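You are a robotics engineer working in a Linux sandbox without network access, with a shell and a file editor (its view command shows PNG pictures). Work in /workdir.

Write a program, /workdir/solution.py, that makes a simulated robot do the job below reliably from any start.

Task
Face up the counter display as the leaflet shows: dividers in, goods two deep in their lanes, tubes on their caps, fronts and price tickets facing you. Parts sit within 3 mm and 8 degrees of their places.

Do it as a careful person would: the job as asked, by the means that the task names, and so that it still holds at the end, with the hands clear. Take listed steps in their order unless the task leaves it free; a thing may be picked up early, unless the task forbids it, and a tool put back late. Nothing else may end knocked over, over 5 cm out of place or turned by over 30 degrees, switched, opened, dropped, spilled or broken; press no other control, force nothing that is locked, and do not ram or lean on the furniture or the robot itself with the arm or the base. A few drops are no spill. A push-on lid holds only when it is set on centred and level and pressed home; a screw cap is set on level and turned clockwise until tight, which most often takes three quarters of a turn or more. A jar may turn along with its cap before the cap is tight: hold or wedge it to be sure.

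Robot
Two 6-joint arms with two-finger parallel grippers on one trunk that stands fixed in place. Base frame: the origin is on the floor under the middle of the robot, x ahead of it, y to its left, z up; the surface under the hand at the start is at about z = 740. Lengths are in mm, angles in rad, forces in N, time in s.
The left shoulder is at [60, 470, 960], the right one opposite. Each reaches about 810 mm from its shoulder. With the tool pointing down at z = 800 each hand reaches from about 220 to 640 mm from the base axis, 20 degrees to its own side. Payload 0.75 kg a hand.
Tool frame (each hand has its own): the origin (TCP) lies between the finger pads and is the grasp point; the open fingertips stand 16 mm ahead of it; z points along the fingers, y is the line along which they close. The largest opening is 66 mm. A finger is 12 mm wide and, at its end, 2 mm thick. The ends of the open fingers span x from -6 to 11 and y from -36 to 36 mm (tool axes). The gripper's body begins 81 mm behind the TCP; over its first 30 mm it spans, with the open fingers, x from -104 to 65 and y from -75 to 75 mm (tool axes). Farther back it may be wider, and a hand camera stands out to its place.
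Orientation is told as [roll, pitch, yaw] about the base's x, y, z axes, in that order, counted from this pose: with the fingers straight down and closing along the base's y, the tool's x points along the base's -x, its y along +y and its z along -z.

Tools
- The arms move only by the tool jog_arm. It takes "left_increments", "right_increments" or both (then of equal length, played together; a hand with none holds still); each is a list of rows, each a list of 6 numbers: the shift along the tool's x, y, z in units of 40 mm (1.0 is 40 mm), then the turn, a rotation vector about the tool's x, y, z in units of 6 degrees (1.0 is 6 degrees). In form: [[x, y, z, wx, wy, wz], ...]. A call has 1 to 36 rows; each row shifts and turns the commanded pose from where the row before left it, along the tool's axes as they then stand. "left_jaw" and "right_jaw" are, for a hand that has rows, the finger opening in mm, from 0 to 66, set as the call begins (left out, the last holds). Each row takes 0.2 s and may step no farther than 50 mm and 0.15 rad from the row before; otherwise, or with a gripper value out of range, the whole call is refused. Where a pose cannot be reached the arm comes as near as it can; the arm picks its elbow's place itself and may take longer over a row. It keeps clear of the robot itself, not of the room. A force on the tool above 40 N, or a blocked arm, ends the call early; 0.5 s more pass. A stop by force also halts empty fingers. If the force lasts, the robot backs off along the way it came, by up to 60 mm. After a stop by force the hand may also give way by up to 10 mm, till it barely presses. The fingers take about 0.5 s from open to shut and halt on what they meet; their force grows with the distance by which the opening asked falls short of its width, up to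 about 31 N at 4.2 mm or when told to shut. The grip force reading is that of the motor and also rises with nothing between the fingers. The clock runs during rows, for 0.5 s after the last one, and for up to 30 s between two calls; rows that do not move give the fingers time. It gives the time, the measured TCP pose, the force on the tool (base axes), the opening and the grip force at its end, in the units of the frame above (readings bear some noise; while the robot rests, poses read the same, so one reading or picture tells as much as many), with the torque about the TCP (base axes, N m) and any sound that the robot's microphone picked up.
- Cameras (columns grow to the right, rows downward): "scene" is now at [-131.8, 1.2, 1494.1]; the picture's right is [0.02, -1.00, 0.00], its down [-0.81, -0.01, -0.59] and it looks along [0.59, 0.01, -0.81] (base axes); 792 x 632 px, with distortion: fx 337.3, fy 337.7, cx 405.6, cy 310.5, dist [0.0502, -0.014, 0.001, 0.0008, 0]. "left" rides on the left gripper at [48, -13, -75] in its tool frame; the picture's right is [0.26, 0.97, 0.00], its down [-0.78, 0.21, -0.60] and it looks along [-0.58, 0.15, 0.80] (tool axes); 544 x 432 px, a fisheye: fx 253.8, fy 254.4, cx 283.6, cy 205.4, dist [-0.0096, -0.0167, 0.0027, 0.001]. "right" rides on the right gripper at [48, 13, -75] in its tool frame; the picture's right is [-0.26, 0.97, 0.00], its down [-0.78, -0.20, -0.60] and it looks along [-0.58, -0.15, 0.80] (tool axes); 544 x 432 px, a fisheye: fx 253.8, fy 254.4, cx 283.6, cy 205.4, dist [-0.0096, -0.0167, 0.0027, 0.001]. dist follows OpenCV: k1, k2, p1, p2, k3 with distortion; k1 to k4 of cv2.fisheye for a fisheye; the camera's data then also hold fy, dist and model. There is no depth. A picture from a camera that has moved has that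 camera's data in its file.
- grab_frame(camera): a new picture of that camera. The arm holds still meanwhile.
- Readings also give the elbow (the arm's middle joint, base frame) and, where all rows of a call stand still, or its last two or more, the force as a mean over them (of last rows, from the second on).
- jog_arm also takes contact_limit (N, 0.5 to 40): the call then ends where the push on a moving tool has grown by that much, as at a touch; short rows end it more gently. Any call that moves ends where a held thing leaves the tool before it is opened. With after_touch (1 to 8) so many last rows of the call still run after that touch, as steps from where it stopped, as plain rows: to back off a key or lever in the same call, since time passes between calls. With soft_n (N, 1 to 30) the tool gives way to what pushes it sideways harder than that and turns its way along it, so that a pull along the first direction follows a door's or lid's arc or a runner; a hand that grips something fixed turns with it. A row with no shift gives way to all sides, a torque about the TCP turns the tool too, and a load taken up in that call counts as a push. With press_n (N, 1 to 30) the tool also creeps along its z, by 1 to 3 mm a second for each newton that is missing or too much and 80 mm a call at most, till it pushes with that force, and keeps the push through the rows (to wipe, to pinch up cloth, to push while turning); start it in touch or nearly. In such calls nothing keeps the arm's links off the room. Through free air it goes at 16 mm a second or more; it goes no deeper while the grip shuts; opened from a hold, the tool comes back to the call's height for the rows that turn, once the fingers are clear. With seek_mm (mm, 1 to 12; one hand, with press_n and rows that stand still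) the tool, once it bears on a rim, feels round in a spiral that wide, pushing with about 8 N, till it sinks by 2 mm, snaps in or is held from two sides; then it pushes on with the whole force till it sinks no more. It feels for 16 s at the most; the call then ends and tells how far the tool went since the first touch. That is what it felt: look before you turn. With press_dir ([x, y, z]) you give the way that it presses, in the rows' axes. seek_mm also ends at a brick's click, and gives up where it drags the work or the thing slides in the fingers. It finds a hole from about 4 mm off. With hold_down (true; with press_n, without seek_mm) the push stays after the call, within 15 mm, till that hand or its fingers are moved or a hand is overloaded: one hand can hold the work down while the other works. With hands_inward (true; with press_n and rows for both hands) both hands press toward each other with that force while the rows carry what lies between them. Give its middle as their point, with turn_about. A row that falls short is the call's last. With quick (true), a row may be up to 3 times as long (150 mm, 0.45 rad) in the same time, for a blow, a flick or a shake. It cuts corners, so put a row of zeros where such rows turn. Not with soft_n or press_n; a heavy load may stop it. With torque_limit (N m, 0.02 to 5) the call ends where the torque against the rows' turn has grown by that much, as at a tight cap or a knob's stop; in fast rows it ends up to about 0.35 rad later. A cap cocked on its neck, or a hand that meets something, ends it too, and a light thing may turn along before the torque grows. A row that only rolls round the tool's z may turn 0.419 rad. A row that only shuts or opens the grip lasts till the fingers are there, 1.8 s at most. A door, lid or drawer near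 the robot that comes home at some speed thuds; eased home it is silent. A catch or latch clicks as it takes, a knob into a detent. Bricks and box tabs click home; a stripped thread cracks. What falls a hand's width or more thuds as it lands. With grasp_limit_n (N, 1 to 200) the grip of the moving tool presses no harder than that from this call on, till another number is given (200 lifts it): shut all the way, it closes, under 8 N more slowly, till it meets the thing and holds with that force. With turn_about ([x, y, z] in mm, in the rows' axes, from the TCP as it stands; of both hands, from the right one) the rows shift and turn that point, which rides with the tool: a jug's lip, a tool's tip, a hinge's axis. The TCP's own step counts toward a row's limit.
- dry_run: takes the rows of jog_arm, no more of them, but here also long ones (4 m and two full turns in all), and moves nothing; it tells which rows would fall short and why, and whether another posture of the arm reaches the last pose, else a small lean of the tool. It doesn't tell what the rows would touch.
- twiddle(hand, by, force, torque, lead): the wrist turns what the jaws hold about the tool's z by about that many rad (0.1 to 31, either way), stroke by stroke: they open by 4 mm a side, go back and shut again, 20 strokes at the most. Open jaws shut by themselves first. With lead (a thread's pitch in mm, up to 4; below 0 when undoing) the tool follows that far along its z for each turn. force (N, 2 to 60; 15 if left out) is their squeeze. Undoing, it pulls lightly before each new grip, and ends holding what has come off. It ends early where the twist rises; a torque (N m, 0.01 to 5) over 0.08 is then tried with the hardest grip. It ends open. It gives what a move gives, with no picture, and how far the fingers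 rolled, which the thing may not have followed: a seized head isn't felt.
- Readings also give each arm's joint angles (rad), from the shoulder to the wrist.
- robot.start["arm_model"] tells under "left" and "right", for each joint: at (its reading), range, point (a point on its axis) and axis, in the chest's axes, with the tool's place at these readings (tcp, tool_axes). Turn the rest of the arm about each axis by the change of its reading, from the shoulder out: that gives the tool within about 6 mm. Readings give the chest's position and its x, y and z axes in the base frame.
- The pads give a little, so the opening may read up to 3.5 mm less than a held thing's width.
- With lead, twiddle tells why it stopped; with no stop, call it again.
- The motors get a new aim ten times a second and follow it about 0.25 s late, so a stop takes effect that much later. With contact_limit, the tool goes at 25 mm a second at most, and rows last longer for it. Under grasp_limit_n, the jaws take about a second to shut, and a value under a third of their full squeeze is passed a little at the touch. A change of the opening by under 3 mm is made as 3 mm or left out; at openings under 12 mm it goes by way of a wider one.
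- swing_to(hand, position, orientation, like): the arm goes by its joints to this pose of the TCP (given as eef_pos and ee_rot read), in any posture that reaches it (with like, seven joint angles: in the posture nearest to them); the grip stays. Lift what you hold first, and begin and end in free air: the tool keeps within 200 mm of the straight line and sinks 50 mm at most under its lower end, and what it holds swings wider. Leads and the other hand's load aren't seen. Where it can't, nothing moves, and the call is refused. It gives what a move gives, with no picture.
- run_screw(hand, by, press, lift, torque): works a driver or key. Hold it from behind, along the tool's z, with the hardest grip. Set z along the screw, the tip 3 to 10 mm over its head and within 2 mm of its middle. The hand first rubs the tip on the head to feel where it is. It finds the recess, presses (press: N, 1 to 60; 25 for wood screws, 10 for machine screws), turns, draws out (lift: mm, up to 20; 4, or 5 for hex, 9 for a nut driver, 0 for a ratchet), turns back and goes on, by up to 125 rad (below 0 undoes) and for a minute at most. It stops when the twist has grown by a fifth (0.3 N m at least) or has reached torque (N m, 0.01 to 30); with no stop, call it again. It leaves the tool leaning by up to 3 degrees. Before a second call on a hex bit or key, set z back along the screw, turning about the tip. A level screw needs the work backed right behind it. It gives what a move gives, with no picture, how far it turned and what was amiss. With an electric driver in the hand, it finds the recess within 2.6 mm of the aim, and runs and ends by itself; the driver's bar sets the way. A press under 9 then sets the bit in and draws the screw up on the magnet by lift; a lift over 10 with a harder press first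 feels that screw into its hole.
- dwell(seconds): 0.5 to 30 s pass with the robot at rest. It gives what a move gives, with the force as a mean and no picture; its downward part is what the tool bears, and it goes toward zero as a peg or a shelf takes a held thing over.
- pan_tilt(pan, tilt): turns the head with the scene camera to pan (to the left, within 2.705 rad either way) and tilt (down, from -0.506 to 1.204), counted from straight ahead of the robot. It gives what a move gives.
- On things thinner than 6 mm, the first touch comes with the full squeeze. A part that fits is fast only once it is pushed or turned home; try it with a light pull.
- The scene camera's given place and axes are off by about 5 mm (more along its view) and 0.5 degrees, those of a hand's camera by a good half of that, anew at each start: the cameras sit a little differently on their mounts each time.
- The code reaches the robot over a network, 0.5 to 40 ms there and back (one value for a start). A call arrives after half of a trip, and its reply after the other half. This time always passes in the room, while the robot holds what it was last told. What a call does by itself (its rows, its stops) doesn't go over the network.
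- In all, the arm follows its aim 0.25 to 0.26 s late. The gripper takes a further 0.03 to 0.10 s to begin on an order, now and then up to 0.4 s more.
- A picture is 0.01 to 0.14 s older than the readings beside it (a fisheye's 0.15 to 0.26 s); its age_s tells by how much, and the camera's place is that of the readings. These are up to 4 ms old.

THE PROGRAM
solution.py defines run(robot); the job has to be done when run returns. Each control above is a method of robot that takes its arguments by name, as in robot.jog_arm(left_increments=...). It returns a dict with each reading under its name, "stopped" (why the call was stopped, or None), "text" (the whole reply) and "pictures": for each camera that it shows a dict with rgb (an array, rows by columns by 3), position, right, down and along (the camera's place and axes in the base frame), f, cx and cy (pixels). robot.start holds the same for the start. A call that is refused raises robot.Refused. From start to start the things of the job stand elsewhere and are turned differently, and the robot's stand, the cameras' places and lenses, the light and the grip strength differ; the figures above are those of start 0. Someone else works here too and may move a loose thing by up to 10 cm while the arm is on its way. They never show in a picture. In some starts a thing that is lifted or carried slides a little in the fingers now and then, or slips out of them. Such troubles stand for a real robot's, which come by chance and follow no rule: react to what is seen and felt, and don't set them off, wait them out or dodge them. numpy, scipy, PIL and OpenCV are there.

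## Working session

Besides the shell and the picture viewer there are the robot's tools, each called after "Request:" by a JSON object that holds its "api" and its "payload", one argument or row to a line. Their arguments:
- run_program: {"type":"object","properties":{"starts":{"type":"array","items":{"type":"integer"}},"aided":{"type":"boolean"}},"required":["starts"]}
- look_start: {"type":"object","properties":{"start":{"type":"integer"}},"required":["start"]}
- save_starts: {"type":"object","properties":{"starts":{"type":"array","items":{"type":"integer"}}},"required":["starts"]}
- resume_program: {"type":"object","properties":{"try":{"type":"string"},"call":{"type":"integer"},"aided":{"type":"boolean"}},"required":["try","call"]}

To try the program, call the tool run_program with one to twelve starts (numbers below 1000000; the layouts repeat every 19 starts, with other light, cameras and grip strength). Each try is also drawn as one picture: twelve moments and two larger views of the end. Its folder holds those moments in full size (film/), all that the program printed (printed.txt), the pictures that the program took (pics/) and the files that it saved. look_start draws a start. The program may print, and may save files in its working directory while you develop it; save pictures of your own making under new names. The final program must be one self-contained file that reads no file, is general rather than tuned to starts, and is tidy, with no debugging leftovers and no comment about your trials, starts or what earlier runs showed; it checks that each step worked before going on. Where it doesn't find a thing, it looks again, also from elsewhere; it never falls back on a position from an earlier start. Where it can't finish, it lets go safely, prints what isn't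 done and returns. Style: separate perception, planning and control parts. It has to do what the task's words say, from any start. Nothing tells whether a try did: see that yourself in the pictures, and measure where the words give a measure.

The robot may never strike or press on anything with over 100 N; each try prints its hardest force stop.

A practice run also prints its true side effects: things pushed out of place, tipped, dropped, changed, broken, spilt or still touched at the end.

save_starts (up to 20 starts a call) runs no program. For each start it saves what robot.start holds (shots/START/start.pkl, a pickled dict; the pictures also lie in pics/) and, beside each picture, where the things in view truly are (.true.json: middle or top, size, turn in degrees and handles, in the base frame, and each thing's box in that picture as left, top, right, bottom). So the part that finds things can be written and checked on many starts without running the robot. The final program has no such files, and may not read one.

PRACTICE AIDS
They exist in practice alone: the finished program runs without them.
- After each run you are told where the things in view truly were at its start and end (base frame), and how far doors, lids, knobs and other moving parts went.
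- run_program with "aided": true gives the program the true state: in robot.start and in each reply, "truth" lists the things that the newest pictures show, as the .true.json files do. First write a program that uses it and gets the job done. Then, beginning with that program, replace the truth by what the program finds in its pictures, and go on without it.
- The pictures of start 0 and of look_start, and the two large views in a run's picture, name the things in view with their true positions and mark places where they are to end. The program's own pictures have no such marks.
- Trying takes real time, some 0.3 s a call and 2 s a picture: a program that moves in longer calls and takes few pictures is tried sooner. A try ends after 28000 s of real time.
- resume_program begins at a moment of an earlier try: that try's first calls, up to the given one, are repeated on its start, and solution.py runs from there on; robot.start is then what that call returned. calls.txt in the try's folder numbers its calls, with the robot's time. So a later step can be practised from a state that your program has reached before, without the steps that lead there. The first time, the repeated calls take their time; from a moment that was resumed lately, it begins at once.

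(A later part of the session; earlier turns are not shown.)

```bash
cd /workdir && cat src/g_arm.py src/h_rig.py
```

```text
# ======================================================================
# Control: one arm
# ======================================================================

SAG_PER_TORQUE = np.array([0.0, 2.85, 1.55, 11.0, 5.0, 0.0]) * 1e-3
SAG_PER_LOAD = np.array([0.0, 10.0, 8.0, 10.0, 10.0, 0.0]) * 1e-3
PLAY = np.array([3.0, 8.5, 6.0, 3.8, 3.8, 3.6]) * 1e-3
PLAY_PER_TORQUE = np.array([0.0, 1.4, 0.7, 0.0, 0.0, 0.0]) * 1e-3
SCATTER = np.array([0.7, 1.6, 1.8, 1.2, 1.5, 1.2]) * 1e-3
JOINT_SETS = np.array(list(itertools.product((0.0, 1.0), repeat=6))[1:])
MISS_WEIGHT = np.array([1.0, 1.0, 0.3, 22.0, 22.0, 40.0])
SHOULDER = np.eye(6)[1]
LEAST_BEND = 0.068
MOST_STRAIN = 22.0


class Trouble(Exception):
    """A step did not work as planned."""


class FellShort(Trouble):
    """An arm came to rest before the end of its rows, without having met anything."""


class Slipped(Trouble):
    """What a hand held has left its grip."""


class Stalled(Trouble):
    """An arm cannot raise what it holds."""


def off_straight(last, aims):
    """The aims, changed so that the wrist keeps off its straight posture or steps across it in one row."""
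    def bent(aim, angle):
        return np.r_[aim[:4], np.copysign(max(abs(angle), LEAST_BEND), angle), aim[5]]

    for aim in aims:
        if aim[4] * last[4] < 0:
            middle = last + (aim - last) * last[4] / (last[4] - aim[4])
            yield from (bent(middle, np.copysign(0, end[4])) for end in (last, aim))
        last = bent(aim, aim[4])
        yield last


class Arm:
    """Moves one arm through true postures, leading its motors by their errors, sag and friction."""

    def __init__(self, robot, sense):
        self.robot, self.sense = robot, sense
        self.hand, self.model = sense.name, sense.model
        self.drift, self.aim = np.zeros(6), None
        self.read(robot.start)

    @property
    def q(self):
        return self.sense.q

    @property
    def pose(self):
        return self.sense.body.pose

    def read(self, reply):
        turned = Rotation.from_euler("xyz", reply[f"{self.hand}_ee_rot"]).as_matrix()
        self.reading = pose(turned @ TOOL_DOWN, reply[f"{self.hand}_eef_pos"])
        self.gap = float(reply[f"{self.hand}_finger_gap"])
        q = np.delete(np.array(reply[f"{self.hand}_joint angles"], float), 2)
        weight = np.array([1, 1, 1, 120, 120, 120])[:, None]
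        slope = self.model.jacobian(q) * weight
        miss = difference(self.reading, self.model.tool(q)) * weight[:, 0]
        self.sense.motors = q + np.linalg.solve(slope.T @ slope + 3000 * np.eye(6), slope.T @ miss)
        self.sense.body.shape = hand_shape(round(self.gap))
        self.sense.update()
        if reply.get("stopped"):
            self.aim = None
            raise (Slipped if "left the tool" in reply["stopped"] else Trouble)(f"the {self.hand} arm was stopped: {reply['stopped']}")
        if "out of reach" in reply["text"]:
            self.aim = None
            raise FellShort(f"the {self.hand} arm did not get there")

    def sag(self, q):
        """How far the joints rest beyond their aim in the middle of their play."""
        own, loaded = self.model.torques(q), self.model.torques(q, self.sense.payload)
        return SAG_PER_TORQUE * own + SAG_PER_LOAD * (loaded - own) + self.drift

    def play(self, q):
        """How far an aim may stray either way before friction lets the joint follow."""
        return PLAY + PLAY_PER_TORQUE * np.abs(self.model.torques(q, self.sense.payload))

    def rest(self):
        """The present aim; after a stop it is set anew where the motors are."""
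        if self.aim is None:
            with suppress(Trouble):
                self.swing(self.sense.motors - self.sag(self.sense.motors))
        return self.sense.motors if self.aim is None else self.aim

    def strain(self):
        """How far the tool is held above the height at which its aim would leave it in free air."""
        motors = self.sense.motors
        return (self.model.tool(motors) - self.model.tool(self.rest() + self.sag(motors)))[2, 3]

    def jog(self, aims, **options):
        """Send motor aims as rows of tool increments, and give the arm time to settle."""
        rows, self.aim = [], self.rest()
        for aim in off_straight(self.aim, aims + 2 * aims[-1:]):
            for count in itertools.count(1):
                poses = self.model.tool(np.linspace(self.aim, aim, count + 1))
                steps = inverse(poses[:-1]) @ poses[1:]
                steps = np.c_[steps[:, :3, 3], turn_vector(steps[:, :3, :3])]
                if np.all(np.linalg.norm(steps.reshape(-1, 2, 3), axis=2) < (48, 0.145)):
                    break
            rows += (steps / np.repeat([40, 6 * DEG], 3)).tolist()
            self.aim = aim
        for first in range(0, len(rows), 36):
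            self.read(self.robot.jog_arm(**{f"{self.hand}_increments": rows[first:first + 36]}, **options))

    def swing(self, aim):
        goal = self.model.tool(aim)
        try:
            reply = self.robot.swing_to(
                hand=self.hand, position=goal[:3, 3].tolist(), like=np.insert(aim, 2, 0).tolist(),
                orientation=Rotation.from_matrix(goal[:3, :3] @ TOOL_DOWN).as_euler("xyz").tolist())
        except self.robot.Refused as refusal:
            raise Trouble(f"the {self.hand} arm cannot go there: {refusal}") from None
        self.aim = aim
        self.read(reply)

    def follow(self, postures):
        """Pass through postures, one a row, and rest in the middle of the joints' play."""
        rest = self.rest()
        offset = rest - self.sense.motors + self.sag(self.sense.motors)
        start, aims, way = self.sense.motors, [], np.zeros(6)
        last = start.copy()
        for q in map(self.sense.motors_for, postures):
            moves = np.abs(q - last) > 8e-4
            way[moves], last[moves] = np.sign(q - last)[moves], q[moves]
            middle = q - self.sag(q) + offset * np.exp(-np.linalg.norm(q - start) / 0.06)
            if not aims:
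                aims.append(rest + way * self.play(q))
            aims.append(middle + way * self.play(q))
        self.jog(aims + [aims[-1], middle])
        return np.abs(way) * (self.sense.motors - q)

    def slide(self, *poses, step=8.0):
        """Move the tool along straight lines through poses."""
        path = [self.q]
        for goal in poses:
            line = self.model.line(path[-1], goal, step)
            if line is None:
                raise Trouble(f"the {self.hand} arm cannot follow a straight line there")
            path += list(line)
        self.follow(path[1:])

    def travel(self, postures):
        """Go straight from posture to posture."""
        for goal in postures:
            start = self.q
            tools = self.model.tool(np.linspace(start, goal, 20))
            steps = inverse(tools[:-1]) @ tools[1:]
            count = 2 + int(max(np.linalg.norm(steps[:, :3, 3], axis=1).sum() / 35,
                                np.linalg.norm(turn_vector(steps[:, :3, :3]), axis=1).sum() / 0.11,
                                np.abs(goal - start).max() / 0.15))
            part = np.arange(1, count + 1) / count
            miss = self.follow(start + (part - np.sin(2 * np.pi * part) / 20)[:, None] * (goal - start))
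            self.drift += 0.08 * np.clip(miss, -0.02, 0.02)

    def miss(self, goal, point, height=0.0):
        """How far a point of the tool is from where the goal pose has it, and what each joint does to that.

        With a height, the point is to hover that high, such that the shoulder alone would lower it there.
        """
        at = transform(self.pose, point)
        slope = self.model.jacobian(self.q, at)
        miss, mix = np.r_[transform(goal, point) - at, difference(goal, self.pose)[3:]], np.eye(6)
        if height:
            mix[:, 2] = -slope[:, 1] / slope[2, 1]
            mix[2, 2] = 1
        mix *= MISS_WEIGHT[:, None]
        return mix @ miss + height * MISS_WEIGHT * np.eye(6)[2], mix @ slope

    def trim(self, goal, point, within, height=0.0, tries=8):
        """Edge toward a goal, each time with the few joints that promise to end nearest."""
        for _ in range(tries):
            miss, slope = self.miss(goal, point, height)
            if np.linalg.norm(miss) < within:
                break
            slopes = slope * JOINT_SETS[:, None, :]
            steps = np.linalg.solve(np.swapaxes(slopes, 1, 2) @ slopes + 300 * np.eye(6), (miss @ slopes)[..., None])[..., 0]
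            left = np.sum((steps @ slope.T - miss) ** 2, 1) + np.sum((slopes * SCATTER) ** 2, (1, 2))
            step = 0.85 * steps[np.argmin(left)]
            middle = self.rest() + step
            self.jog([middle + 0.85 * np.sign(step) * self.play(self.q)] * 2 + [middle])
            if self.strain() > MOST_STRAIN:
                self.aim = None
                raise Trouble(f"the {self.hand} hand is held up by something")

    def lower(self, distance, point):
        """Lower a point of the tool, or raise it, with the shoulder alone."""
        step = -distance / self.model.jacobian(self.q, transform(self.pose, point))[2, 1] * SHOULDER
        start, lead = self.rest(), np.sign(step) * self.play(self.q)
        self.jog(list(np.linspace(start, start + step, 2 + int(abs(distance) / 3)) + lead) + [start + step + lead, start + step])

    def set_jaw(self, gap):
        self.jog([self.rest()] * 2, **{f"{self.hand}_jaw": float(gap)})

    def open(self, gap=WIDE_OPEN):
        if self.gap < gap - 2:
            self.set_jaw(gap)


# ======================================================================
# Control: travelling and looking
# ======================================================================

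PARK = np.array([-0.6, -0.6, 1.9, 0.0, 1.5, 0.0])
HEAD_POSES = ((0.0, 0.9), (0.25, 0.8), (-0.25, 0.8), (0.0, 1.05))
SEARCH_POINTS = ((290, 120), (290, -120), (110, 300), (110, -300), (-60, 150), (-60, -150), (330, 350), (330, -350),
                 (20, 480), (20, -480), (160, 0))


class Rig:
    """Both arms and all cameras: takes the arms through free air and keeps the scene up to date."""

    def __init__(self, robot):
        self.robot, self.rng = robot, np.random.default_rng(0)
        self.scene = Scene()
        self.finder, self.planner = Finder(self.scene), Planner(self.scene, self.rng)
        self.arms = {sense.name: Arm(robot, sense) for sense in self.scene.hands}
        self.head = None
        self.search_points = itertools.cycle(SEARCH_POINTS)
        for hand, arm in self.arms.items():
            arm.sense.find_mount(robot.start["pictures"][hand], arm.reading)

    def other(self, arm):
        return next(other for other in self.arms.values() if other is not arm)

    def mover(self, arm, but=()):
        held = [thing for thing in self.scene.things if thing.carrier is arm.sense.body]
        load = (held[0].kind.cloud, held[0].local) if held else ()
        return Mover(arm.model, self.scene.bodies(but=[*held, *but]) + self.other(arm).sense.bodies(), arm.gap, *load)

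    def route(self, arm, goal):
        """A free way to a posture; it passes above all things if both its ends are that high."""
        mover = self.mover(arm)
        high = replace(mover, bodies=mover.bodies + [Body(ANY_THING, self.scene.table.pose)])
        for option in ([high] if high.clearance(np.array([arm.q, goal])).min() > 15 else []) + [mover]:
            route = option.route(arm.q, goal, self.rng)
            if route is not None:
                return route
        raise Trouble(f"the {arm.hand} arm finds no free way")

    def go(self, arm, q):
        """Travel to a posture, with the other arm out of the way."""
        self.park(self.other(arm))
        self.travel(arm, q)

    def post_watcher(self, arm, thing, visit):
        """Send the other hand to where it can watch a visit; gives its sense, or None if there is no such place."""
        other = self.other(arm)
        q = self.planner.lookout(other.sense, arm.sense, thing, visit)
        if q is not None:
            with suppress(Trouble):
                self.travel(other, q)
                other.open()
                return other.sense
            self.park(other)
        return None

    def park(self, *arms):
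        for arm in arms or self.arms.values():
            if np.abs(arm.q - PARK).max() > 0.15:
                self.travel(arm, PARK)

    def travel(self, arm, q):
        for _ in range(3):
            with suppress(FellShort):
                return arm.travel(self.route(arm, q))
        raise Trouble(f"the {arm.hand} arm does not get there")

    def withdraw(self, arm):
        """Draw a hand back or up from among the things, along the roomiest straight line."""
        back = -arm.pose[:3, 2]
        tools = [shifted(arm.pose, length * unit(way)) for length in (90, 45) for way in (back, 2 * back + UP, back + 2 * UP, UP)]
        tool = self.mover(arm).roomiest(arm.q, tools)
        if tool is not None:
            with suppress(Trouble):
                arm.slide(tool)

    def picture(self, camera):
        return View(self.robot.grab_frame(camera=camera)["pictures"][camera])

    def look(self, sense, **options):
        """Learn from a new picture; gives for each body that should show how well it does."""
        arms = [body for hand in self.scene.hands if hand is not sense for body in hand.bodies()]
        return self.finder.look(sense, self.picture(sense.name), arms, **options)

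    def inspect(self, point, distance=280.0, azimuth=None, suspect=None):
        """Look at a point from above all things, with the hand that gets there most easily."""
        for arm in sorted(self.arms.values(), key=lambda arm: np.linalg.norm(arm.pose[:2, 3] - point[:2])):
            q = self.planner.vantage(arm.sense, point, distance, azimuth)
            if q is not None:
                with suppress(Trouble):
                    self.go(arm, q)
                    arm.open()
                    return self.look(arm.sense, suspect=suspect, thorough=True)
        return {}

    def survey(self):
        """Find the display, let each hand learn its errors there, and take stock of the table."""
        self.park()
        for pan, tilt in HEAD_POSES:
            self.robot.pan_tilt(pan=pan, tilt=tilt)
            view = self.picture("scene")
            self.head = HeadSense(view, self.scene.belief)
            if self.finder.find_display(self.head, view):
                break
        else:
            raise Trouble("the display is not to be seen")
        for arm in self.arms.values():
            q = self.planner.vantage(arm.sense, transform(self.scene.display.pose, (100, 0, 30)), 330)
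            if q is not None:
                self.go(arm, q)
                self.look(arm.sense)
        self.finder.look(self.head, view, thorough=True)
        self.head.learns = False

    def find_all(self):
        """Look from one place after another until every thing is found, and which way it faces is clear."""
        for _ in range(len(STOCK) * LOOKS_AROUND):
            unsure = [thing for thing in self.scene.things if thing.place is None and not is_sure(thing)
                      and thing.looks < LOOKS_AROUND + (thing.missing or is_doubtful(thing)) * len(SEARCH_POINTS)]
            if not unsure:
                break
            thing = min(unsure, key=lambda thing: (
                thing.missing, min(np.linalg.norm(thing.centre - arm.pose[:3, 3]) for arm in self.arms.values())))
            count, thing.looks = thing.looks, thing.looks + 1
            if count < LOOKS_AROUND and not thing.missing:
                self.inspect(thing.centre, 280, yaw_of(thing.pose) + np.pi * count if 0 < count < 3 else None, thing)
            elif count == 0:
                self.park()
                self.look(self.head, thorough=True)
            elif count < LOOKS_AROUND and thing.pose[2, 3] > 0:
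                self.inspect(thing.centre, 330, (count - 2) * 1.2)
            else:
                self.inspect(transform(self.scene.display.pose, (*next(self.search_points), 60)), 330)
```

```bash
cd /workdir && cat src/b_things.py
```

```text
# ======================================================================
# Models: the display and the things that go into it
# ======================================================================
# The display's frame lies on the table under the middle of the ticket rack, x toward the back.
# A thing's frame lies in the middle of its foot, and its front faces -x.

DECK_Z, GROOVE_Z, SLOT_Z = 30.0, 20.0, 18.0
RACK_TOP, RACK_Z = 16.0, 4.0
TICKET_PINCH_Z = 40.0
YAWS = np.arange(24) * 15 * DEG
SLOT_X, GROOVE_X, FRONT_ROW_X, BACK_ROW_X = 81.5, 168.0, 136.8, 193.7
LANE_Y = (120.0, 40.0, -40.0, -120.0)
GROOVE_Y = (80.0, 0.0, -80.0)
RACK_Y = (127.5, 42.5, -42.5, -127.5)
TABLE_X, TABLE_Y = (-128.0, 620.0), (-650.0, 650.0)


def slotted(xs, half_width, zs, colour, slot_xs, slot_ys, half_length):
    """A plate with a row of slots through it."""
    cuts = sorted([-half_width, half_width] + [y + s * half_length for y in slot_ys for s in (-1, 1)])
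    return ([block(ends, (-half_width, half_width), zs, colour) for ends in zip(xs, slot_xs)]
            + [block(slot_xs, ys, zs, colour) for ys in zip(cuts[::2], cuts[1::2])])


def display_shape():
    deck, wall, rack, width = (190, 193, 198), (143, 146, 150), (132, 136, 140), (-165.8, 165.8)
    solids = slotted((106.5, 227.8), 165.8, (0, 29.7), deck, (111.0, 224.0), GROOVE_Y, 9.25)
    solids += slotted((72.2, 106.5), 165.8, (0, 29.7), deck, (77.9, 85.1), LANE_Y, 36.3)
    solids += slotted((-13.9, 13.9), 170.4, (0, 15.9), rack, (-4.5, 4.5), RACK_Y, 37.3)
    solids += [block((109, 226), (-100, 100), (0, 19.6), (157, 161, 167)),
               block((76, 88), (-160, 160), (0, SLOT_Z), (140, 142, 150), False),
               block((-12.2, 12.2), (-192.7, 192.7), (0, 1.5), rack)]
    walls = [block((227.8, 232.7), width, (0, 99.0), wall), block((105.5, 108.25), width, (29.7, 44.9), (188, 203, 213))]
    walls += [block((108.25, 227.8), (162.3 * side, 165.8 * side), (29.7, 74.2), wall) for side in (-1, 1)]
    for y, ink in zip(LANE_Y, [(286, 172, 124), (120, 138, 202), (295, 300, 300), (135, 183, 148)]):
        solids += [block((227.5, 227.8), (y - 37, y + 37), (74.4, 94.5), ink),
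                   block((72.0, 72.2), (y - 37, y + 37), (4.8, 24.8), 0.85 * np.array(ink))]
    hull = [block((72.2, 232.7), width, (0, DECK_Z)), block((-14, 14), (-171, 171), (0, RACK_TOP)),
            block((-13, 13), (-194, 194), (0, 3)), block((165, 191), (-190, 190), (0, 3))]
    return Shape(solids + walls, hull + walls)


DISPLAY = display_shape()
TABLE = Shape([block(TABLE_X, TABLE_Y, (-1, 0), TABLE_COLOUR, False)], [block(TABLE_X, TABLE_Y, (-60, 0))])
CARTONS = Shape([block((462, 620), (side * 255, side * 610), (0, 290), (235, 185, 135), False) for side in (-1, 1)], motley=True)
LEAFLET = Shape([Solid([(x + dx, y, z) for x, z in ((-94, 0), (52, 265)) for dx in (0, 2) for y in (-210, 210)], (300, 300, 297))],
                [Solid([(x, y, z) for x, z in ((-98, 0), (98, 0), (45, 268), (60, 268)) for y in (-213, 213)])], motley=True)


def sunk_depth(point):
    """How deep a point of the display's frame lies under the top of the deck or the rack."""
    depth = DISPLAY.hull.cast(point + 40 * UP, -UP[None])[0][0]
    return 40 - depth if depth < 38 else 0.0


def rectangle(half_width, low, high):
    return np.array([(-half_width, low), (half_width, low), (half_width, high), (-half_width, high)], float)


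def ellipse(half_width, low, high, count=32):
    angle = np.arange(count) * 2 * np.pi / count
    return np.c_[half_width * np.cos(angle), (low + high) / 2 + (high - low) / 2 * np.sin(angle)]


def lotus(half_width, low, high):
    half = np.array([(0, 0.04), (0.4, 0), (0.7, 0.08), (0.9, 0.27), (1, 0.52), (0.68, 0.55), (0.62, 0.86), (0.24, 0.78)])
    return np.vstack([half, [(0, 1)], half[:0:-1] * [-1, 1]]) * [half_width, high - low] + [0, low]


def painter(colour, front, back):
    """A colour function from a ground colour and each face's prints, as (outline in y and z, ink)."""
    sheets = np.full((2, 840, 320, 3), colour, np.float32)
    for sheet, prints in zip(sheets, (front, back)):
        for outline, ink in prints:
            cv2.fillPoly(sheet, [np.rint((outline + [40, 0]) * 4).astype(np.int32)], tuple(map(float, ink)))

    def paint(points):
        column, row = np.clip(np.rint((points[:, 1:] + [40, 0]) * 4), 0, [319, 839]).astype(int).T
        return sheets[(points[:, 0] > 0).astype(int), row, column]
    return paint


def printed_line(outline, depth):
    """A closed outline in y and z laid on the surface x = depth(y, z)."""
    ends = zip(outline, np.roll(outline, -1, 0))
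    flat = np.vstack([np.linspace(a, b, 2 + int(np.linalg.norm(b - a) / 6))[:-1] for a, b in ends] + [outline[:1]])
    return np.c_[np.broadcast_to(depth(*flat.T), len(flat)), flat]


def tube_section(z, width, height):
    """Half the width and half the thickness of a tube at a height."""
    rise = np.clip((z - 24) / (height - 31), 0, 1)
    return 22 + (width / 2 - 22) * rise ** 1.08, 22 - 21 * rise ** 1.85


def tube_shape(width, height, colour, cap, accent, label):
    def rings(levels, count):
        angle = np.arange(count) * 2 * np.pi / count
        wide, thick = tube_section(np.array(levels)[:, None], width, height)
        return np.stack(np.broadcast_arrays(thick * np.cos(angle), wide * np.sin(angle), np.c_[levels]), -1).reshape(-1, 3)

    def depth(y, z):
        wide, thick = tube_section(z, width, height)
        return thick * np.sqrt(np.maximum(1 - (y / wide) ** 2, 0))

    def up(*parts):
        return 24 + (height - 24) * np.array(parts)

    band = (rectangle(40, 0, *up(0.098)), accent)
    oval, leaf = ellipse(0.345 * width, *up(0.276, 0.746)), lotus(0.106 * (height - 24), *up(0.752, 0.885))
    panel, code = rectangle(width / 3, *up(0.115, 0.905)), rectangle(14, *up(0.15, 0.25))
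    rim, name, text = ellipse(0.345 * width + 0.6, *up(0.272, 0.75)), rectangle(18, *up(0.49, 0.56)), rectangle(17, *up(0.29, 0.88))
    paint = painter(colour, [band, (rim, accent), (oval, label), (name, 0.72 * np.array(label)), (leaf, accent)],
                    [band, (panel, label), (text, 0.92 * np.array(label)), (code, (205, 200, 190))])
    crimp = corners((-1.2, 1.2), (-width / 2, width / 2), (height - 7, height))
    solids = [Solid(np.vstack([rings([0.0], 24) * [0.97, 0.97, 1], rings([2.0, 24.0], 24)]), cap),
              Solid(rings(np.linspace(24, height - 7, 8), 24), paint),
              Solid(np.vstack([crimp, corners((-1.2, 1.2), (-20, 20), (height - 40,))]), colour)]
    hull = Solid(np.vstack([rings(np.r_[0, up(0.2, 0.5, 0.75)], 12) * [1.04, 1.01, 1], crimp]))
    marks = [printed_line(outline, lambda y, z: -depth(y, z)) for outline in (oval, leaf)]
    marks += [printed_line(outline, depth) for outline in (panel, code)]
    return Shape(solids, [hull], marks)


def box_shape():
    leaf, code = lotus(18.5, 68, 93), rectangle(18, 14, 35)
    paint = painter((122, 169, 120), [(leaf, (210, 233, 186))], [(code, (203, 205, 186))])
    marks = [printed_line(leaf, lambda y, z: -22), printed_line(code, lambda y, z: 22)]
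    return Shape([block((-22, 22), (-25, 25), (0, 135), paint)], marks=marks)


def divider_shape():
    blade = [(end * (43.5 + 11.5 * np.cos(a)), y, 43.5 + 11.5 * np.sin(a))
             for end in (1, -1) for a in np.linspace(0, np.pi / 2, 5) for y in (-1.9, 1.9)]
    colour = (85, 83, 80)
    return Shape([block((-55, 55), (-7.9, 7.9), (0, 10), colour),
                  Solid(np.vstack([blade, corners((-55, 55), (-1.9, 1.9), (4,))]), colour)])


def ticket_shape(colour):
    """The screen stands out against a coloured frame; on a white ticket only the price and the code do."""
    screen, price, code = rectangle(29, 16, 44), rectangle(13, 27, 35.5) + (5.8, 0), rectangle(5.7, 25.5, 37.5) - (20.7, 0)
    prints = [(screen, (200, 198, 182))] if np.ptp(colour) > 30 else [(outline, (170, 168, 155)) for outline in (price, code)]
    return Shape([block((-2.5, 2.5), (-35, 35), (0, 52), painter(colour, prints, []))],
                 marks=[printed_line(outline, lambda y, z: -2.5) for outline, _ in prints])


@dataclass
class Grasp:
    """A tool pose in a thing's frame, with the finger gap around the thing and on it.

    A grasp that steers may be begun at an angle: closing the fingers turns the thing into line.
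    """
    pose: np.ndarray
    gap: float
    width: float
    cost: float
    steers: bool = False


def grasps_at(point, azimuths, tilts, gap, width, cost=0.0, steers=False):
    """Grasps with the fingers closing level; the tool leans toward an azimuth, camera uppermost."""
    return [Grasp(pose(turn_z(a * DEG) @ turn_y(-t * DEG) @ turn_x(np.pi), point), gap, width,
                  cost + (t < 0) * 0.4 + abs(wrap(a, 90)) / 60, steers)
            for a in azimuths for t in tilts]


def drawn_back(distance, grasps):
    """The same grasps, so much nearer to the fingertips."""
    return [replace(g, pose=g.pose @ pose(None, (0, 0, -distance))) for g in grasps]


def tube_grasps(width, height):
    wide, thick = tube_section(92, width, height)
    body = [g for a in range(0, 360, 15) for g in grasps_at(
        (0, 0, 92), (a,), (56, 62, 68, 75, 82), WIDE_OPEN, 2 * np.hypot(wide * np.cos(a * DEG), thick * np.sin(a * DEG)))]
    return (body + drawn_back(8, grasps_at((0, 0, 76), (0, 180), (62, 74, 86), WIDE_OPEN, 51, 1.5))
            + grasps_at((0, 0, height + 1), (90, -90), (-25, -12, 0, 12, 25), 28, 6, 0.5, True)
            + drawn_back(7, grasps_at((0, 0, height - 9.5), (90, -90), (38, 50, 62, 74, 86), 28, 6, 1.3, True)))


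def box_grasps():
    tilts = (-25, -12, 0, 12, 25, 38, 50, 62, 74, 86)
    return [g for z, some, cost in ((116, tilts, 0), (80, tilts[-3:], 1.5)) for g in
            grasps_at((0, 0, z), (0, 180), some, WIDE_OPEN, 50, cost) + grasps_at((0, 0, z), (90, -90), some, 62, 44, cost + 0.2)]


def cross_grasps(height, azimuths, width):
    """Grasps across goods that lie on the table, leaning along them either way, with the camera on either side."""
    grasps = drawn_back(8, grasps_at((0, 0, height), azimuths, range(42, 150, 17), WIDE_OPEN, width, ((height - 70) / 25) ** 2))
    return [replace(g, pose=g.pose @ pose(turn_z(roll)), cost=g.cost + g.pose[2, 2] ** 2) for g in grasps for roll in (0, np.pi)]


def divider_grasps():
    return [g for x in (0, -20, 20, -38, 38) for g in grasps_at((x, 0, 47), (0, 180), (-20, 0, 15, 30, 42, 54), 28, 3.8, (x / 30) ** 2)]


def ticket_grasps():
    """Grasps of the top edge with just the fingertips."""
    return drawn_back(16, [g for y in (0, -18, 18) for tilt in range(-48, 49, 12)
                           for g in grasps_at((0, y, TICKET_PINCH_Z), (90, -90), (tilt,), 20, 5, abs(y) / 30 + (tilt / 40) ** 2)])


@dataclass(eq=False)
class Kind:
    """A sort of thing: its looks, how to take it, its mass in kg and the turn after which it looks the same.

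    sides are the rotations in which it comes to lie when it falls over, and cross_grasps how it is taken then.
    """
    name: str
    shape: Shape
    grasps: list
    mass: float
    sides: tuple = ()
    cross_grasps: list = None
    period: float = 2 * np.pi
    round: bool = False

    @cached_property
    def fallen(self):
        return replace(self, grasps=self.cross_grasps)

    @cached_property
    def twins(self):
        """The ways round that only its prints tell apart: two, and for a plain block two more on its head."""
        signs = [(1, 1, 1), (-1, -1, 1), (1, -1, -1), (-1, 1, -1)][:4 if len(self.shape.solids) == 1 else 2]
        return np.array([pose(np.diag(sign), self.shape.centre - sign * self.shape.centre) for sign in signs])

    @cached_property
    def stances(self):
        """Trial poses on a spot, by twin and yaw: first upright, then lying on each of its sides."""
        rests = [pose(side, -np.r_[(side @ self.shape.centre)[:2], (self.shape.points @ side[2]).min()]) for side in self.sides]
        turns = pose(turn_z(YAWS))
        return [turns[:12] @ self.twins[:2, None]] + [turns[:48 // len(self.twins)] @ rest @ self.twins[:, None] for rest in rests]

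    @cached_property
    def cloud(self):
        return Cloud(np.vstack([solid.surface(7) for solid in self.shape.hull.solids]))

    @cached_property
    def tools(self):
        return np.array([grasp.pose for grasp in self.grasps])


def tube(name, width, height, mass, *colours):
    body = Body(tube_shape(width, height, *colours), pose())
    across = [g for z, rolls in ((15, (-10, 0, 10)), (45, (-10, 0, 10)), (70, (-10, 0, 10)), (92, (0,)))
              for g in cross_grasps(z, np.add.outer((0, 180), rolls).flat, 2 * tube_section(z, width, height)[0])]
    grasps, across = ([g for g in some if min(hand_cloud(hand, g.gap).clearance(g.pose, [body], 5) for hand in SIDES) > 3]
                      for some in (tube_grasps(width, height), across))
    return Kind(f"{name} tube", body.shape, grasps, mass, (turn_y(94.5 * DEG),), across, round=True)


def box(name, mass):
    across = [g for z in (30, 67, 110) for g in cross_grasps(z, (0, 180), 50) + cross_grasps(z, (90, -90), 44)]
    return Kind(name, box_shape(), box_grasps(), mass, (turn_y(90 * DEG), turn_x(90 * DEG)), across)


DIVIDER = Kind("lane divider", divider_shape(), divider_grasps(), 0.03, period=np.pi)
GOODS = (tube("orange", 67, 190, 0.1, (276, 150, 78), (105, 115, 93), (105, 125, 98), (284, 264, 228)),
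         tube("navy", 70, 200, 0.1, (88, 95, 130), (195, 143, 120), (235, 175, 155), (269, 260, 250)),
         tube("white", 66, 170, 0.1, (282, 282, 266), (123, 100, 78), (140, 180, 120), (246, 262, 229)),
         box("green serum box", 0.1))
TICKETS = tuple(Kind(f"{name} price ticket", ticket_shape(colour), ticket_grasps(), 0.02) for name, colour in
                [("orange", (245, 150, 100)), ("blue", (88, 102, 165)), ("white", (225, 223, 212)), ("green", (110, 158, 120))])
STOCK = TICKETS + 2 * (GOODS[0], GOODS[1], GOODS[3]) + 3 * (DIVIDER,) + 2 * (GOODS[2],)


@dataclass(eq=False)
class Place:
    """Where a kind of thing belongs, in which step, from how high it is lowered there and how deep it sinks.

    It is lowered by setback behind its place, which keeps the front row off the display's lip.
    """
    name: str
    kind: Kind
    local: np.ndarray
    step: int
    lift: float
    depth: float = 0.0
    setback: float = 0.0


PLACES = ([Place(f"groove {n}", DIVIDER, standing(GROOVE_X, y, GROOVE_Z), 1, 38, DECK_Z - GROOVE_Z) for n, y in enumerate(GROOVE_Y, 1)]
          + [Place(f"{row} of lane {n}", kind, standing(x, y, DECK_Z), step, 56, 0, setback)
             for row, x, step, setback in (("back", BACK_ROW_X, 2, 0), ("front", FRONT_ROW_X, 3, 3))
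             for n, (kind, y) in enumerate(zip(GOODS, LANE_Y), 1)]
          + [Place(f"slot {n}", kind, standing(SLOT_X, y, SLOT_Z), 4, 30, DECK_Z - SLOT_Z) for n, (kind, y) in enumerate(zip(TICKETS, LANE_Y), 1)])


@dataclass(eq=False)
class Thing(Body):
    """One of the things of the job; place is set once it has been put there.

    A missing thing keeps the pose at which it was last seen. votes is the pictures' evidence for each trial yaw of
    its stance, and facing that for each of its twins; confirmed tells that a hand's camera has seen it well where
    it is now, and was_seen that one ever has; looks counts the pictures taken to make sure of it.
    """
    kind: Kind = None
    place: Place = None
    missing: bool = False
    votes: np.ndarray = None
    facing: np.ndarray = None
    confirmed: bool = False
    was_seen: bool = False
    looks: int = 0

    @property
    def stance(self):
        """The trial poses of the way in which it stands or lies."""
        return max(self.kind.stances, key=lambda ways: abs(ways[0, 0, 2, :3] @ self.pose[2, :3]))

    @property
    def spot(self):
        """The point of the ground under its middle."""
        return np.r_[self.centre[:2], transform(self.pose, self.shape.points)[:, 2].min()]

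    def turn_from(self, other):
        """By what angle it is turned from another pose, whichever way round."""
        return np.linalg.norm(turn_vector((inverse(other) @ self.pose @ self.kind.twins)[:, :3, :3]), axis=1).min()

    def doubt(self):
        """Have it looked for anew: a ticket in all the slots, anything else where it was."""
        self.place, self.confirmed, self.looks, self.missing = None, False, 0, self.kind in TICKETS

    @property
    def has_fallen(self):
        return self.is_loose and tilt_of(self.pose) > 1

    @property
    def is_loose(self):
        """Whether it stands on the bare table, where anyone may move it."""
        return self.place is None and self.carrier is None and not self.missing and self.kind not in TICKETS
```

```bash
cd /workdir && cat dev/an46.py; echo ------; cat dev/an45.py | head -60; echo -----; cat dev/fake.py | head -120; ls; ls runs 2>/dev/null | tail
```

```text
import sys; exec(open('/workdir/dev/lib.py').read())
run,x0,y0,a,b=sys.argv[1],*map(float,sys.argv[2:4]),*map(int,sys.argv[4:6])
D=Body(DISPLAY,standing(x0,y0,740))
def view_of(f):
    p=json.load(open(f[:-4]+'.json')); p['rgb']=cv2.imread(f)[:,:,::-1]; return View(p)
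H=[pose()]+[pose(turn_y(-e*np.arcsin(10/110)),(2.5*e,0,5)) for e in (-1,1)]+[pose(None,(0,0,10))]
last=None
def diag(view, body, bodies, trials):
    edges, half = expected_edges(view, body, bodies), 55
    per_mm = np.sum((view.pixels(transform(body.pose, edges.points + UP)) - edges.pixels) * edges.normals, 1)
    side=np.sign(transform(inverse(body.pose),view.pose[:3,3])[1])
    top = np.flatnonzero((edges.points[:, 2] > 54.5)&(edges.points[:,1]*side<0))
    if len(top)<3: return '--'+' '*28
    offsets, strength = edge_response(view, edges, np.abs(per_mm[top]).max() * np.abs(trials).max())
    ends = np.array(list(itertools.product(trials, repeat=2)))
    merit = sum(np.interp(per_mm[i] * ends @ (1 + np.array([-1, 1]) * edges.points[i, 0] / half) / 2, offsets, strength[i]) for i in top)
    st=np.linalg.norm(edges.steps[top],axis=1)
    return 'n%2d/%2d w%2.0f pm%.2f m%.2f %3.0f %3.0f'%(len(top),(st>50).sum(),np.ptp(edges.points[top,0]),np.abs(per_mm[top]).mean(),merit.max()/st.sum(),*ends[np.argmax(merit)])
for f in sorted(glob.glob(f'/workdir/runs/{run}/pics/*.png'),key=lambda f:int(os.path.basename(f).split('_')[0])):
    n=int(os.path.basename(f).split('_')[0])
    if not a<=n<=b or 'scene' in f: continue
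    v=view_of(f); c0=v.pose
    T=[Body(p.kind.shape,D.pose@p.local) for p in PLACES if p.step==1]
    if np.linalg.norm(T[1].centre-c0[:3,3])>480: continue
    if last is not None and min(np.linalg.norm(c0[:3,3]-l) for l in last)<15: continue
    last=(last or [])+[c0[:3,3]]
    al=[D,Body(TABLE,D.pose),Body(hand_shape(66),c0)]+T
    J=json.load(open(sorted(glob.glob('/workdir/start0/pics/000_'+f.split('_')[-1][:-4]+'.json'))[0]))
    sg=-1 if 'left' in f else 1
    mount=pose(np.c_[[-.26*sg,.97,0],[-.78,-.2*sg,-.6],[-.58,-.15*sg,.8]],(48,13*sg,-75)); al[2].local=c0@np.linalg.inv(mount)
    balance(v,al); best=None
    if len(expected_edges(v,D,al).points)<80: continue
    for s in (50,0):
        def pl(x): v.pose=nudged(c0,x); al[2].local=v.pose@np.linalg.inv(mount)
        ft=align([(v,[D],al)],pl,np.diag(np.r_[12,12,12,.04,.04,.04]**2),s,(1,.6,.3,.15,.1,0,0))
        if best is None or ft.support[D]>best[0]: best=(ft.support[D],v.pose)
    c1=best[1]; v.pose=c1; al[2].local=v.pose@np.linalg.inv(mount)
    if best[0]<.5: continue
    s=''
    for t in T:
        t0=t.local; e=transform(inverse(t0),c1[:3,3])-[0,0,50]; r=[]; m=[]
        r=[diag(v,t,al,np.arange(-4,14.1,1))]
        t.local=t0
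        s+=' | y%4.0f el%3.0f '%(e[1],np.arctan2(e[2],abs(e[1]))/DEG)+' '.join(r)
    print(n,f.split('_')[-1][0],'D%.2f'%best[0],s,flush=True)
------
import sys; exec(open('/workdir/dev/lib.py').read())
run,x0,y0,a,b=sys.argv[1],*map(float,sys.argv[2:4]),*map(int,sys.argv[4:6])
D=Body(DISPLAY,standing(x0,y0,740))
def view_of(f):
    p=json.load(open(f[:-4]+'.json')); p['rgb']=cv2.imread(f)[:,:,::-1]; return View(p)
H=[pose()]+[pose(turn_y(-e*np.arcsin(10/110)),(2.5*e,0,5)) for e in (-1,1)]+[pose(None,(0,0,10))]
last=None
for f in sorted(glob.glob(f'/workdir/runs/{run}/pics/*.png'),key=lambda f:int(os.path.basename(f).split('_')[0])):
    n=int(os.path.basename(f).split('_')[0])
    if not a<=n<=b or 'scene' in f: continue
    v=view_of(f); c0=v.pose
    T=[Body(p.kind.shape,D.pose@p.local) for p in PLACES if p.step==1]
    if np.linalg.norm(T[1].centre-c0[:3,3])>480: continue
    if last is not None and min(np.linalg.norm(c0[:3,3]-l) for l in last)<15: continue
    last=(last or [])+[c0[:3,3]]
    al=[D,Body(TABLE,D.pose),Body(hand_shape(66),c0)]+T
    J=json.load(open(sorted(glob.glob('/workdir/start0/pics/000_'+f.split('_')[-1][:-4]+'.json'))[0]))
    sg=-1 if 'left' in f else 1
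    mount=pose(np.c_[[-.26*sg,.97,0],[-.78,-.2*sg,-.6],[-.58,-.15*sg,.8]],(48,13*sg,-75)); al[2].local=c0@np.linalg.inv(mount)
    balance(v,al); best=None
    if len(expected_edges(v,D,al).points)<80: continue
    for s in (50,0):
        def pl(x): v.pose=nudged(c0,x); al[2].local=v.pose@np.linalg.inv(mount)
        ft=align([(v,[D],al)],pl,np.diag(np.r_[12,12,12,.04,.04,.04]**2),s,(1,.6,.3,.15,.1,0,0))
        if best is None or ft.support[D]>best[0]: best=(ft.support[D],v.pose)
    c1=best[1]; v.pose=c1; al[2].local=v.pose@np.linalg.inv(mount)
    if best[0]<.5: continue
    s=''
    for t in T:
        t0=t.local; e=transform(inverse(t0),c1[:3,3])-[0,0,50]; r=[]; m=[]
        q=top_rises(v,t,al,np.arange(-4,14.1,1)); r=['   --  ' if q is None else '%3.0f %3.0f'%tuple(q)]
        t.local=t0
        s+=' | y%4.0f el%3.0f '%(e[1],np.arctan2(e[2],abs(e[1]))/DEG)+' '.join(r)
    print(n,f.split('_')[-1][0],'D%.2f'%best[0],s,flush=True)
-----
import sys; exec(open('/workdir/dev/lib.py').read()); os.chdir('/tmp')
exec(open('/workdir/dev/rec.py').read()); exec(open('/workdir/dev/spy.py').read())
SAG_PER_TORQUE*=0; SAG_PER_LOAD*=0; PLAY*=0; PLAY_PER_TORQUE*=0
class Fake:
    class Refused(Exception): pass
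    def __init__(s, st, risk):
        s.start=pickle.load(open(f'/workdir/shots/{st}/start.pkl','rb')); tr={}; s.risk=risk; s.rng=np.random.default_rng(st)
        for c in ('scene','left','right'):
            for t in json.load(open(f'/workdir/shots/{st}/pics/000_{c}.true.json'))['things']: tr[(t['name'],*t['centre'])]=t
        s.truth=list(tr.values()); s.K={h:Kinematics(h) for h in SIDES}
        s.q={h:np.delete(np.array(s.start[h+'_joint angles']),2) for h in SIDES}; s.t=0; s.gap={h:66. for h in SIDES}; s.carry=None
    def reply(s,stop=None):
        r={'stopped':stop,'t':s.t,'text':''}
        for h in s.q:
            q=s.q[h]; T=s.K[h].tool(q); c=s.carry
            if c and c.arm.hand==h and c.thing.carrier and c.goal is not None and s.gap[h]==0:
                if s.key is not c.goal: s.key=c.goal; s.local=c.thing.local
                foot=(T@s.local)[:3,3]; d=c.goal.pose[2,3]-foot[2]
                if d>0 and np.linalg.norm(foot[:2]-c.goal.pose[:2,3])<30: T=shifted(T,d*UP); o=s.K[h].solve(T); q=o[np.argmin(np.abs(o-q).max(1))]
            r[h+'_eef_pos']=T[:3,3]; r[h+'_ee_rot']=Rotation.from_matrix(T[:3,:3]@TOOL_DOWN).as_euler('xyz'); r[h+'_joint angles']=np.insert(q,2,0); r[h+'_finger_gap']=s.gap[h] or s.width; r[h+'_grasp_force']=0
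        return r
    key=None
    def swing_to(s,hand,position,orientation,like): s.q[hand]=np.delete(np.array(like),2); s.t+=1.5; return s.reply()
    def jog_arm(s,**kw):
        stop=None
        for h in s.q:
            if kw.get(h+'_jaw')==0: s.width=s.carry.hop.grasp.width*(s.rng.random()>s.risk*3)
            s.gap[h]=kw.get(h+'_jaw',s.gap[h])
            for row in kw.get(h+'_increments',[]):
                row=np.array(row); T=s.K[h].tool(s.q[h])@pose(turn(row[3:]*6*DEG),row[:3]*40); o=s.K[h].solve(T); s.q[h]=o[np.argmin(np.abs(o-s.q[h]).max(1))]; s.t+=.2
            if h+'_increments' in kw and s.rng.random()<s.risk and s.carry:
                stop='fake stop'
                if s.gap[h]==0 and s.rng.random()<.3 and s.carry.goal is None: s.width=0; stop='left the tool'
        s.t+=.5
        return s.reply(stop)
def survey(rig):
    fill_from_truth(rig.scene,F.truth,rig.rng); rig.park(); rig.head=HeadSense(View(F.start['pictures']['scene']),rig.scene.belief)
def look(rig,sense,**k):
    for t in rig.scene.things: t.confirmed=True; t.facing=np.array([1e4,0])
    return {t:1 for t in rig.scene.things}
Rig.survey,Rig.look=survey,look; HandSense.find_mount=lambda s,p,r:setattr(s,'mount',inverse(r)@View(p).pose)
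_ci=Carry.__init__
def ci(c,*a): _ci(c,*a); F.carry=c
Carry.__init__=ci; Recorder.save=lambda s:None
F=Fake(int(sys.argv[1]),float(sys.argv[2]) if len(sys.argv)>2 else 0); SPY=open('/tmp/spy%s.txt'%sys.argv[1],'w'); run(F)
dev
old
pics
runs
shots
solution.py
src
start0
v
037_start98
038_start94
039_start102
039_start103
039_start104
039_start105
039_start106
039_start107
039_start108
039_start109
```

```bash
cd /workdir && export OMP_NUM_THREADS=1 OPENBLAS_NUM_THREADS=1 && (timeout 200 python dev/an46.py 039_start109 358 100 205 290 > /tmp/a1.txt 2>&1 & timeout 200 python dev/an46.py 039_start107 358 -100 100 260 > /tmp/a2.txt 2>&1; wait); cat /tmp/a1.txt; echo; cat /tmp/a2.txt
```

```text
207 l D0.68  | y 182 el 52 n18/17 w91 pm0.54 m0.65   0  -1 | y 262 el 42 n12/12 w80 pm0.55 m0.49  -4   1 | y 342 el 34 n11/10 w85 pm0.51 m0.20   0   6
210 r D0.64  | y-175 el 36 n23/18 w90 pm0.90 m0.56   0  -2 | y -95 el 53 n27/21 w91 pm0.96 m0.76   0  -2 | y -15 el 83 n 7/ 1 w19 pm0.25 m0.43  13   9
213 r D0.71  | y-174 el 44 n19/15 w91 pm0.73 m0.64   0  -1 | y -94 el 60 n21/17 w87 pm0.65 m0.73   0  -2 | y -14 el 85 n 5/ 0 w17 pm0.14 m1.11  10  11
220 r D0.87  | y -13 el 87 n 4/ 0 w26 pm0.04 m0.57   0   0 | y  67 el 76 n10/ 6 w84 pm0.18 m0.58   0   0 | y 147 el 62 n11/ 7 w91 pm0.32 m0.65   0   1
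222 r D0.87  | y-163 el 59 n11/ 7 w91 pm0.35 m0.75  -1  -3 | y -83 el 73 n12/ 8 w91 pm0.22 m0.69  -2  -3 | y  -3 el 89 n 4/ 0 w24 pm0.01 m0.83  14  14
241 r D0.74  | y-125 el 61 n 7/ 3 w75 pm0.31 m0.37  -2   2 | y -45 el 79 n 8/ 4 w83 pm0.13 m0.27   0   0 | y  35 el 81 n 7/ 3 w75 pm0.11 m0.50   4   6
273 l D0.76  | y-112 el 58 n10/ 7 w39 pm0.57 m0.56   1  -2 | y -32 el 80 n23/19 w91 pm0.24 m0.53   0  -4 | y  48 el 75 n22/18 w90 pm0.35 m0.46   0   8
275 l D0.64  | y-110 el 55 n 5/ 2 w15 pm0.74 m0.68   0  -1 | y -30 el 79 n28/26 w90 pm0.34 m0.55  -1  -4 | y  50 el 72 n28/25 w90 pm0.52 m0.57  -1   9
283 l D0.55  | y-108 el 64 --                             | y -28 el 83 n21/19 w91 pm0.16 m0.51  14  13 | y  52 el 77 n20/19 w87 pm0.28 m0.16  -4  14
284 r D0.66  | y-327 el 34 n11/ 8 w85 pm0.52 m0.68  -1  -3 | y-247 el 41 n12/ 9 w85 pm0.54 m0.53  -1  -3 | y-167 el 53 n14/10 w91 pm0.51 m0.48   2   5
287 l D0.64  | y-107 el 54 --                             | y -27 el 79 n33/32 w90 pm0.36 m0.40  -1  -3 | y  53 el 70 n30/29 w90 pm0.61 m0.49  -2   8

108 r D0.68  | y -65 el 65 n23/17 w90 pm0.69 m0.01   3   8 | y  15 el 84 n 6/ 0 w19 pm0.18 m3.19   2   3 | y  95 el 55 n21/17 w83 pm0.85 m1.06  -1  -1
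109 l D0.71  | y 237 el 46 n15/14 w91 pm0.53 m0.01  12  -3 | y 317 el 38 n12/11 w85 pm0.51 m0.01  -2   4 | y 397 el 32 --                            
128 r D0.72  | y -66 el 53 n16/15 w55 pm1.28 m0.02  -3  -4 | y  14 el 81 n28/17 w88 pm0.40 m0.58  -3  -3 | y  94 el 43 n14/14 w46 pm1.38 m1.32  -1   0
131 r D0.81  | y -66 el 63 n18/15 w71 pm0.74 m0.01  -2   8 | y  14 el 84 n 8/ 0 w29 pm0.19 m0.63  -4  -4 | y  94 el 54 n14/14 w57 pm0.90 m1.13  -1   0
155 r D0.56  | y -15 el 85 --                             | y  65 el 69 n17/16 w56 pm0.52 m0.87   0  -2 | y 145 el 50 n18/17 w67 pm0.71 m1.09   0   0
158 r D0.57  | y -15 el 82 n42/38 w89 pm0.40 m0.34  -4  -4 | y  65 el 59 n18/17 w41 pm1.09 m1.07   0  -2 | y 145 el 37 --                            
172 r D0.66  | y -14 el 84 n 4/ 1 w 8 pm0.27 m0.52   1   2 | y  66 el 62 n24/21 w62 pm0.88 m0.98   0  -2 | y 146 el 40 n13/13 w39 pm0.94 m1.17   0   0
176 r D0.69  | y -14 el 85 n 4/ 1 w11 pm0.16 m0.35   4   3 | y  66 el 68 n23/20 w77 pm0.57 m0.90   1  -2 | y 146 el 48 n23/20 w87 pm0.75 m1.12   0   0
181 r D0.78  | y  44 el 81 n12/10 w85 pm0.12 m0.59   0   0 | y 124 el 66 n12/ 9 w91 pm0.29 m0.72  -1  -2 | y 204 el 54 n11/ 9 w85 pm0.38 m0.84   0   0
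184 r D0.78  | y-140 el 63 n11/ 8 w85 pm0.31 m0.83   0   0 | y -60 el 78 n12/ 8 w91 pm0.16 m0.70   0   0 | y  20 el 86 n 3/ 0 w17 pm0.06 m0.67  14  -4
201 r D0.83  | y-221 el 45 n14/12 w86 pm0.56 m0.43   1  -3 | y-141 el 58 n16/13 w86 pm0.49 m0.78   1   0 | y -61 el 75 n15/12 w76 pm0.27 m0.88   0   0
213 l D0.64  | y  14 el 85 n 5/ 1 w13 pm0.17 m0.32   1  -4 | y  94 el 57 n26/22 w90 pm0.79 m0.66  -1  -2 | y 174 el 40 n 9/ 6 w41 pm0.83 m0.73   0  -1
216 l D0.71  | y  33 el 78 n23/19 w87 pm0.30 m0.36   0   0 | y 113 el 55 n21/16 w90 pm0.70 m0.71   0  -1 | y 193 el 40 n15/11 w76 pm0.73 m0.64   0   0
225 r D0.57  | y-201 el 52 n14/12 w86 pm0.44 m0.48   1   1 | y-121 el 65 n12/12 w72 pm0.36 m0.19   1   3 | y -41 el 81 n10/10 w55 pm0.15 m0.07   6  14
240 l D0.69  | y -10 el 88 n 4/ 1 w33 pm0.03 m0.33  -4   3 | y  70 el 74 n10/ 6 w91 pm0.20 m0.60  -2  -3 | y 150 el 59 n 9/ 5 w77 pm0.35 m0.44   0   0
```

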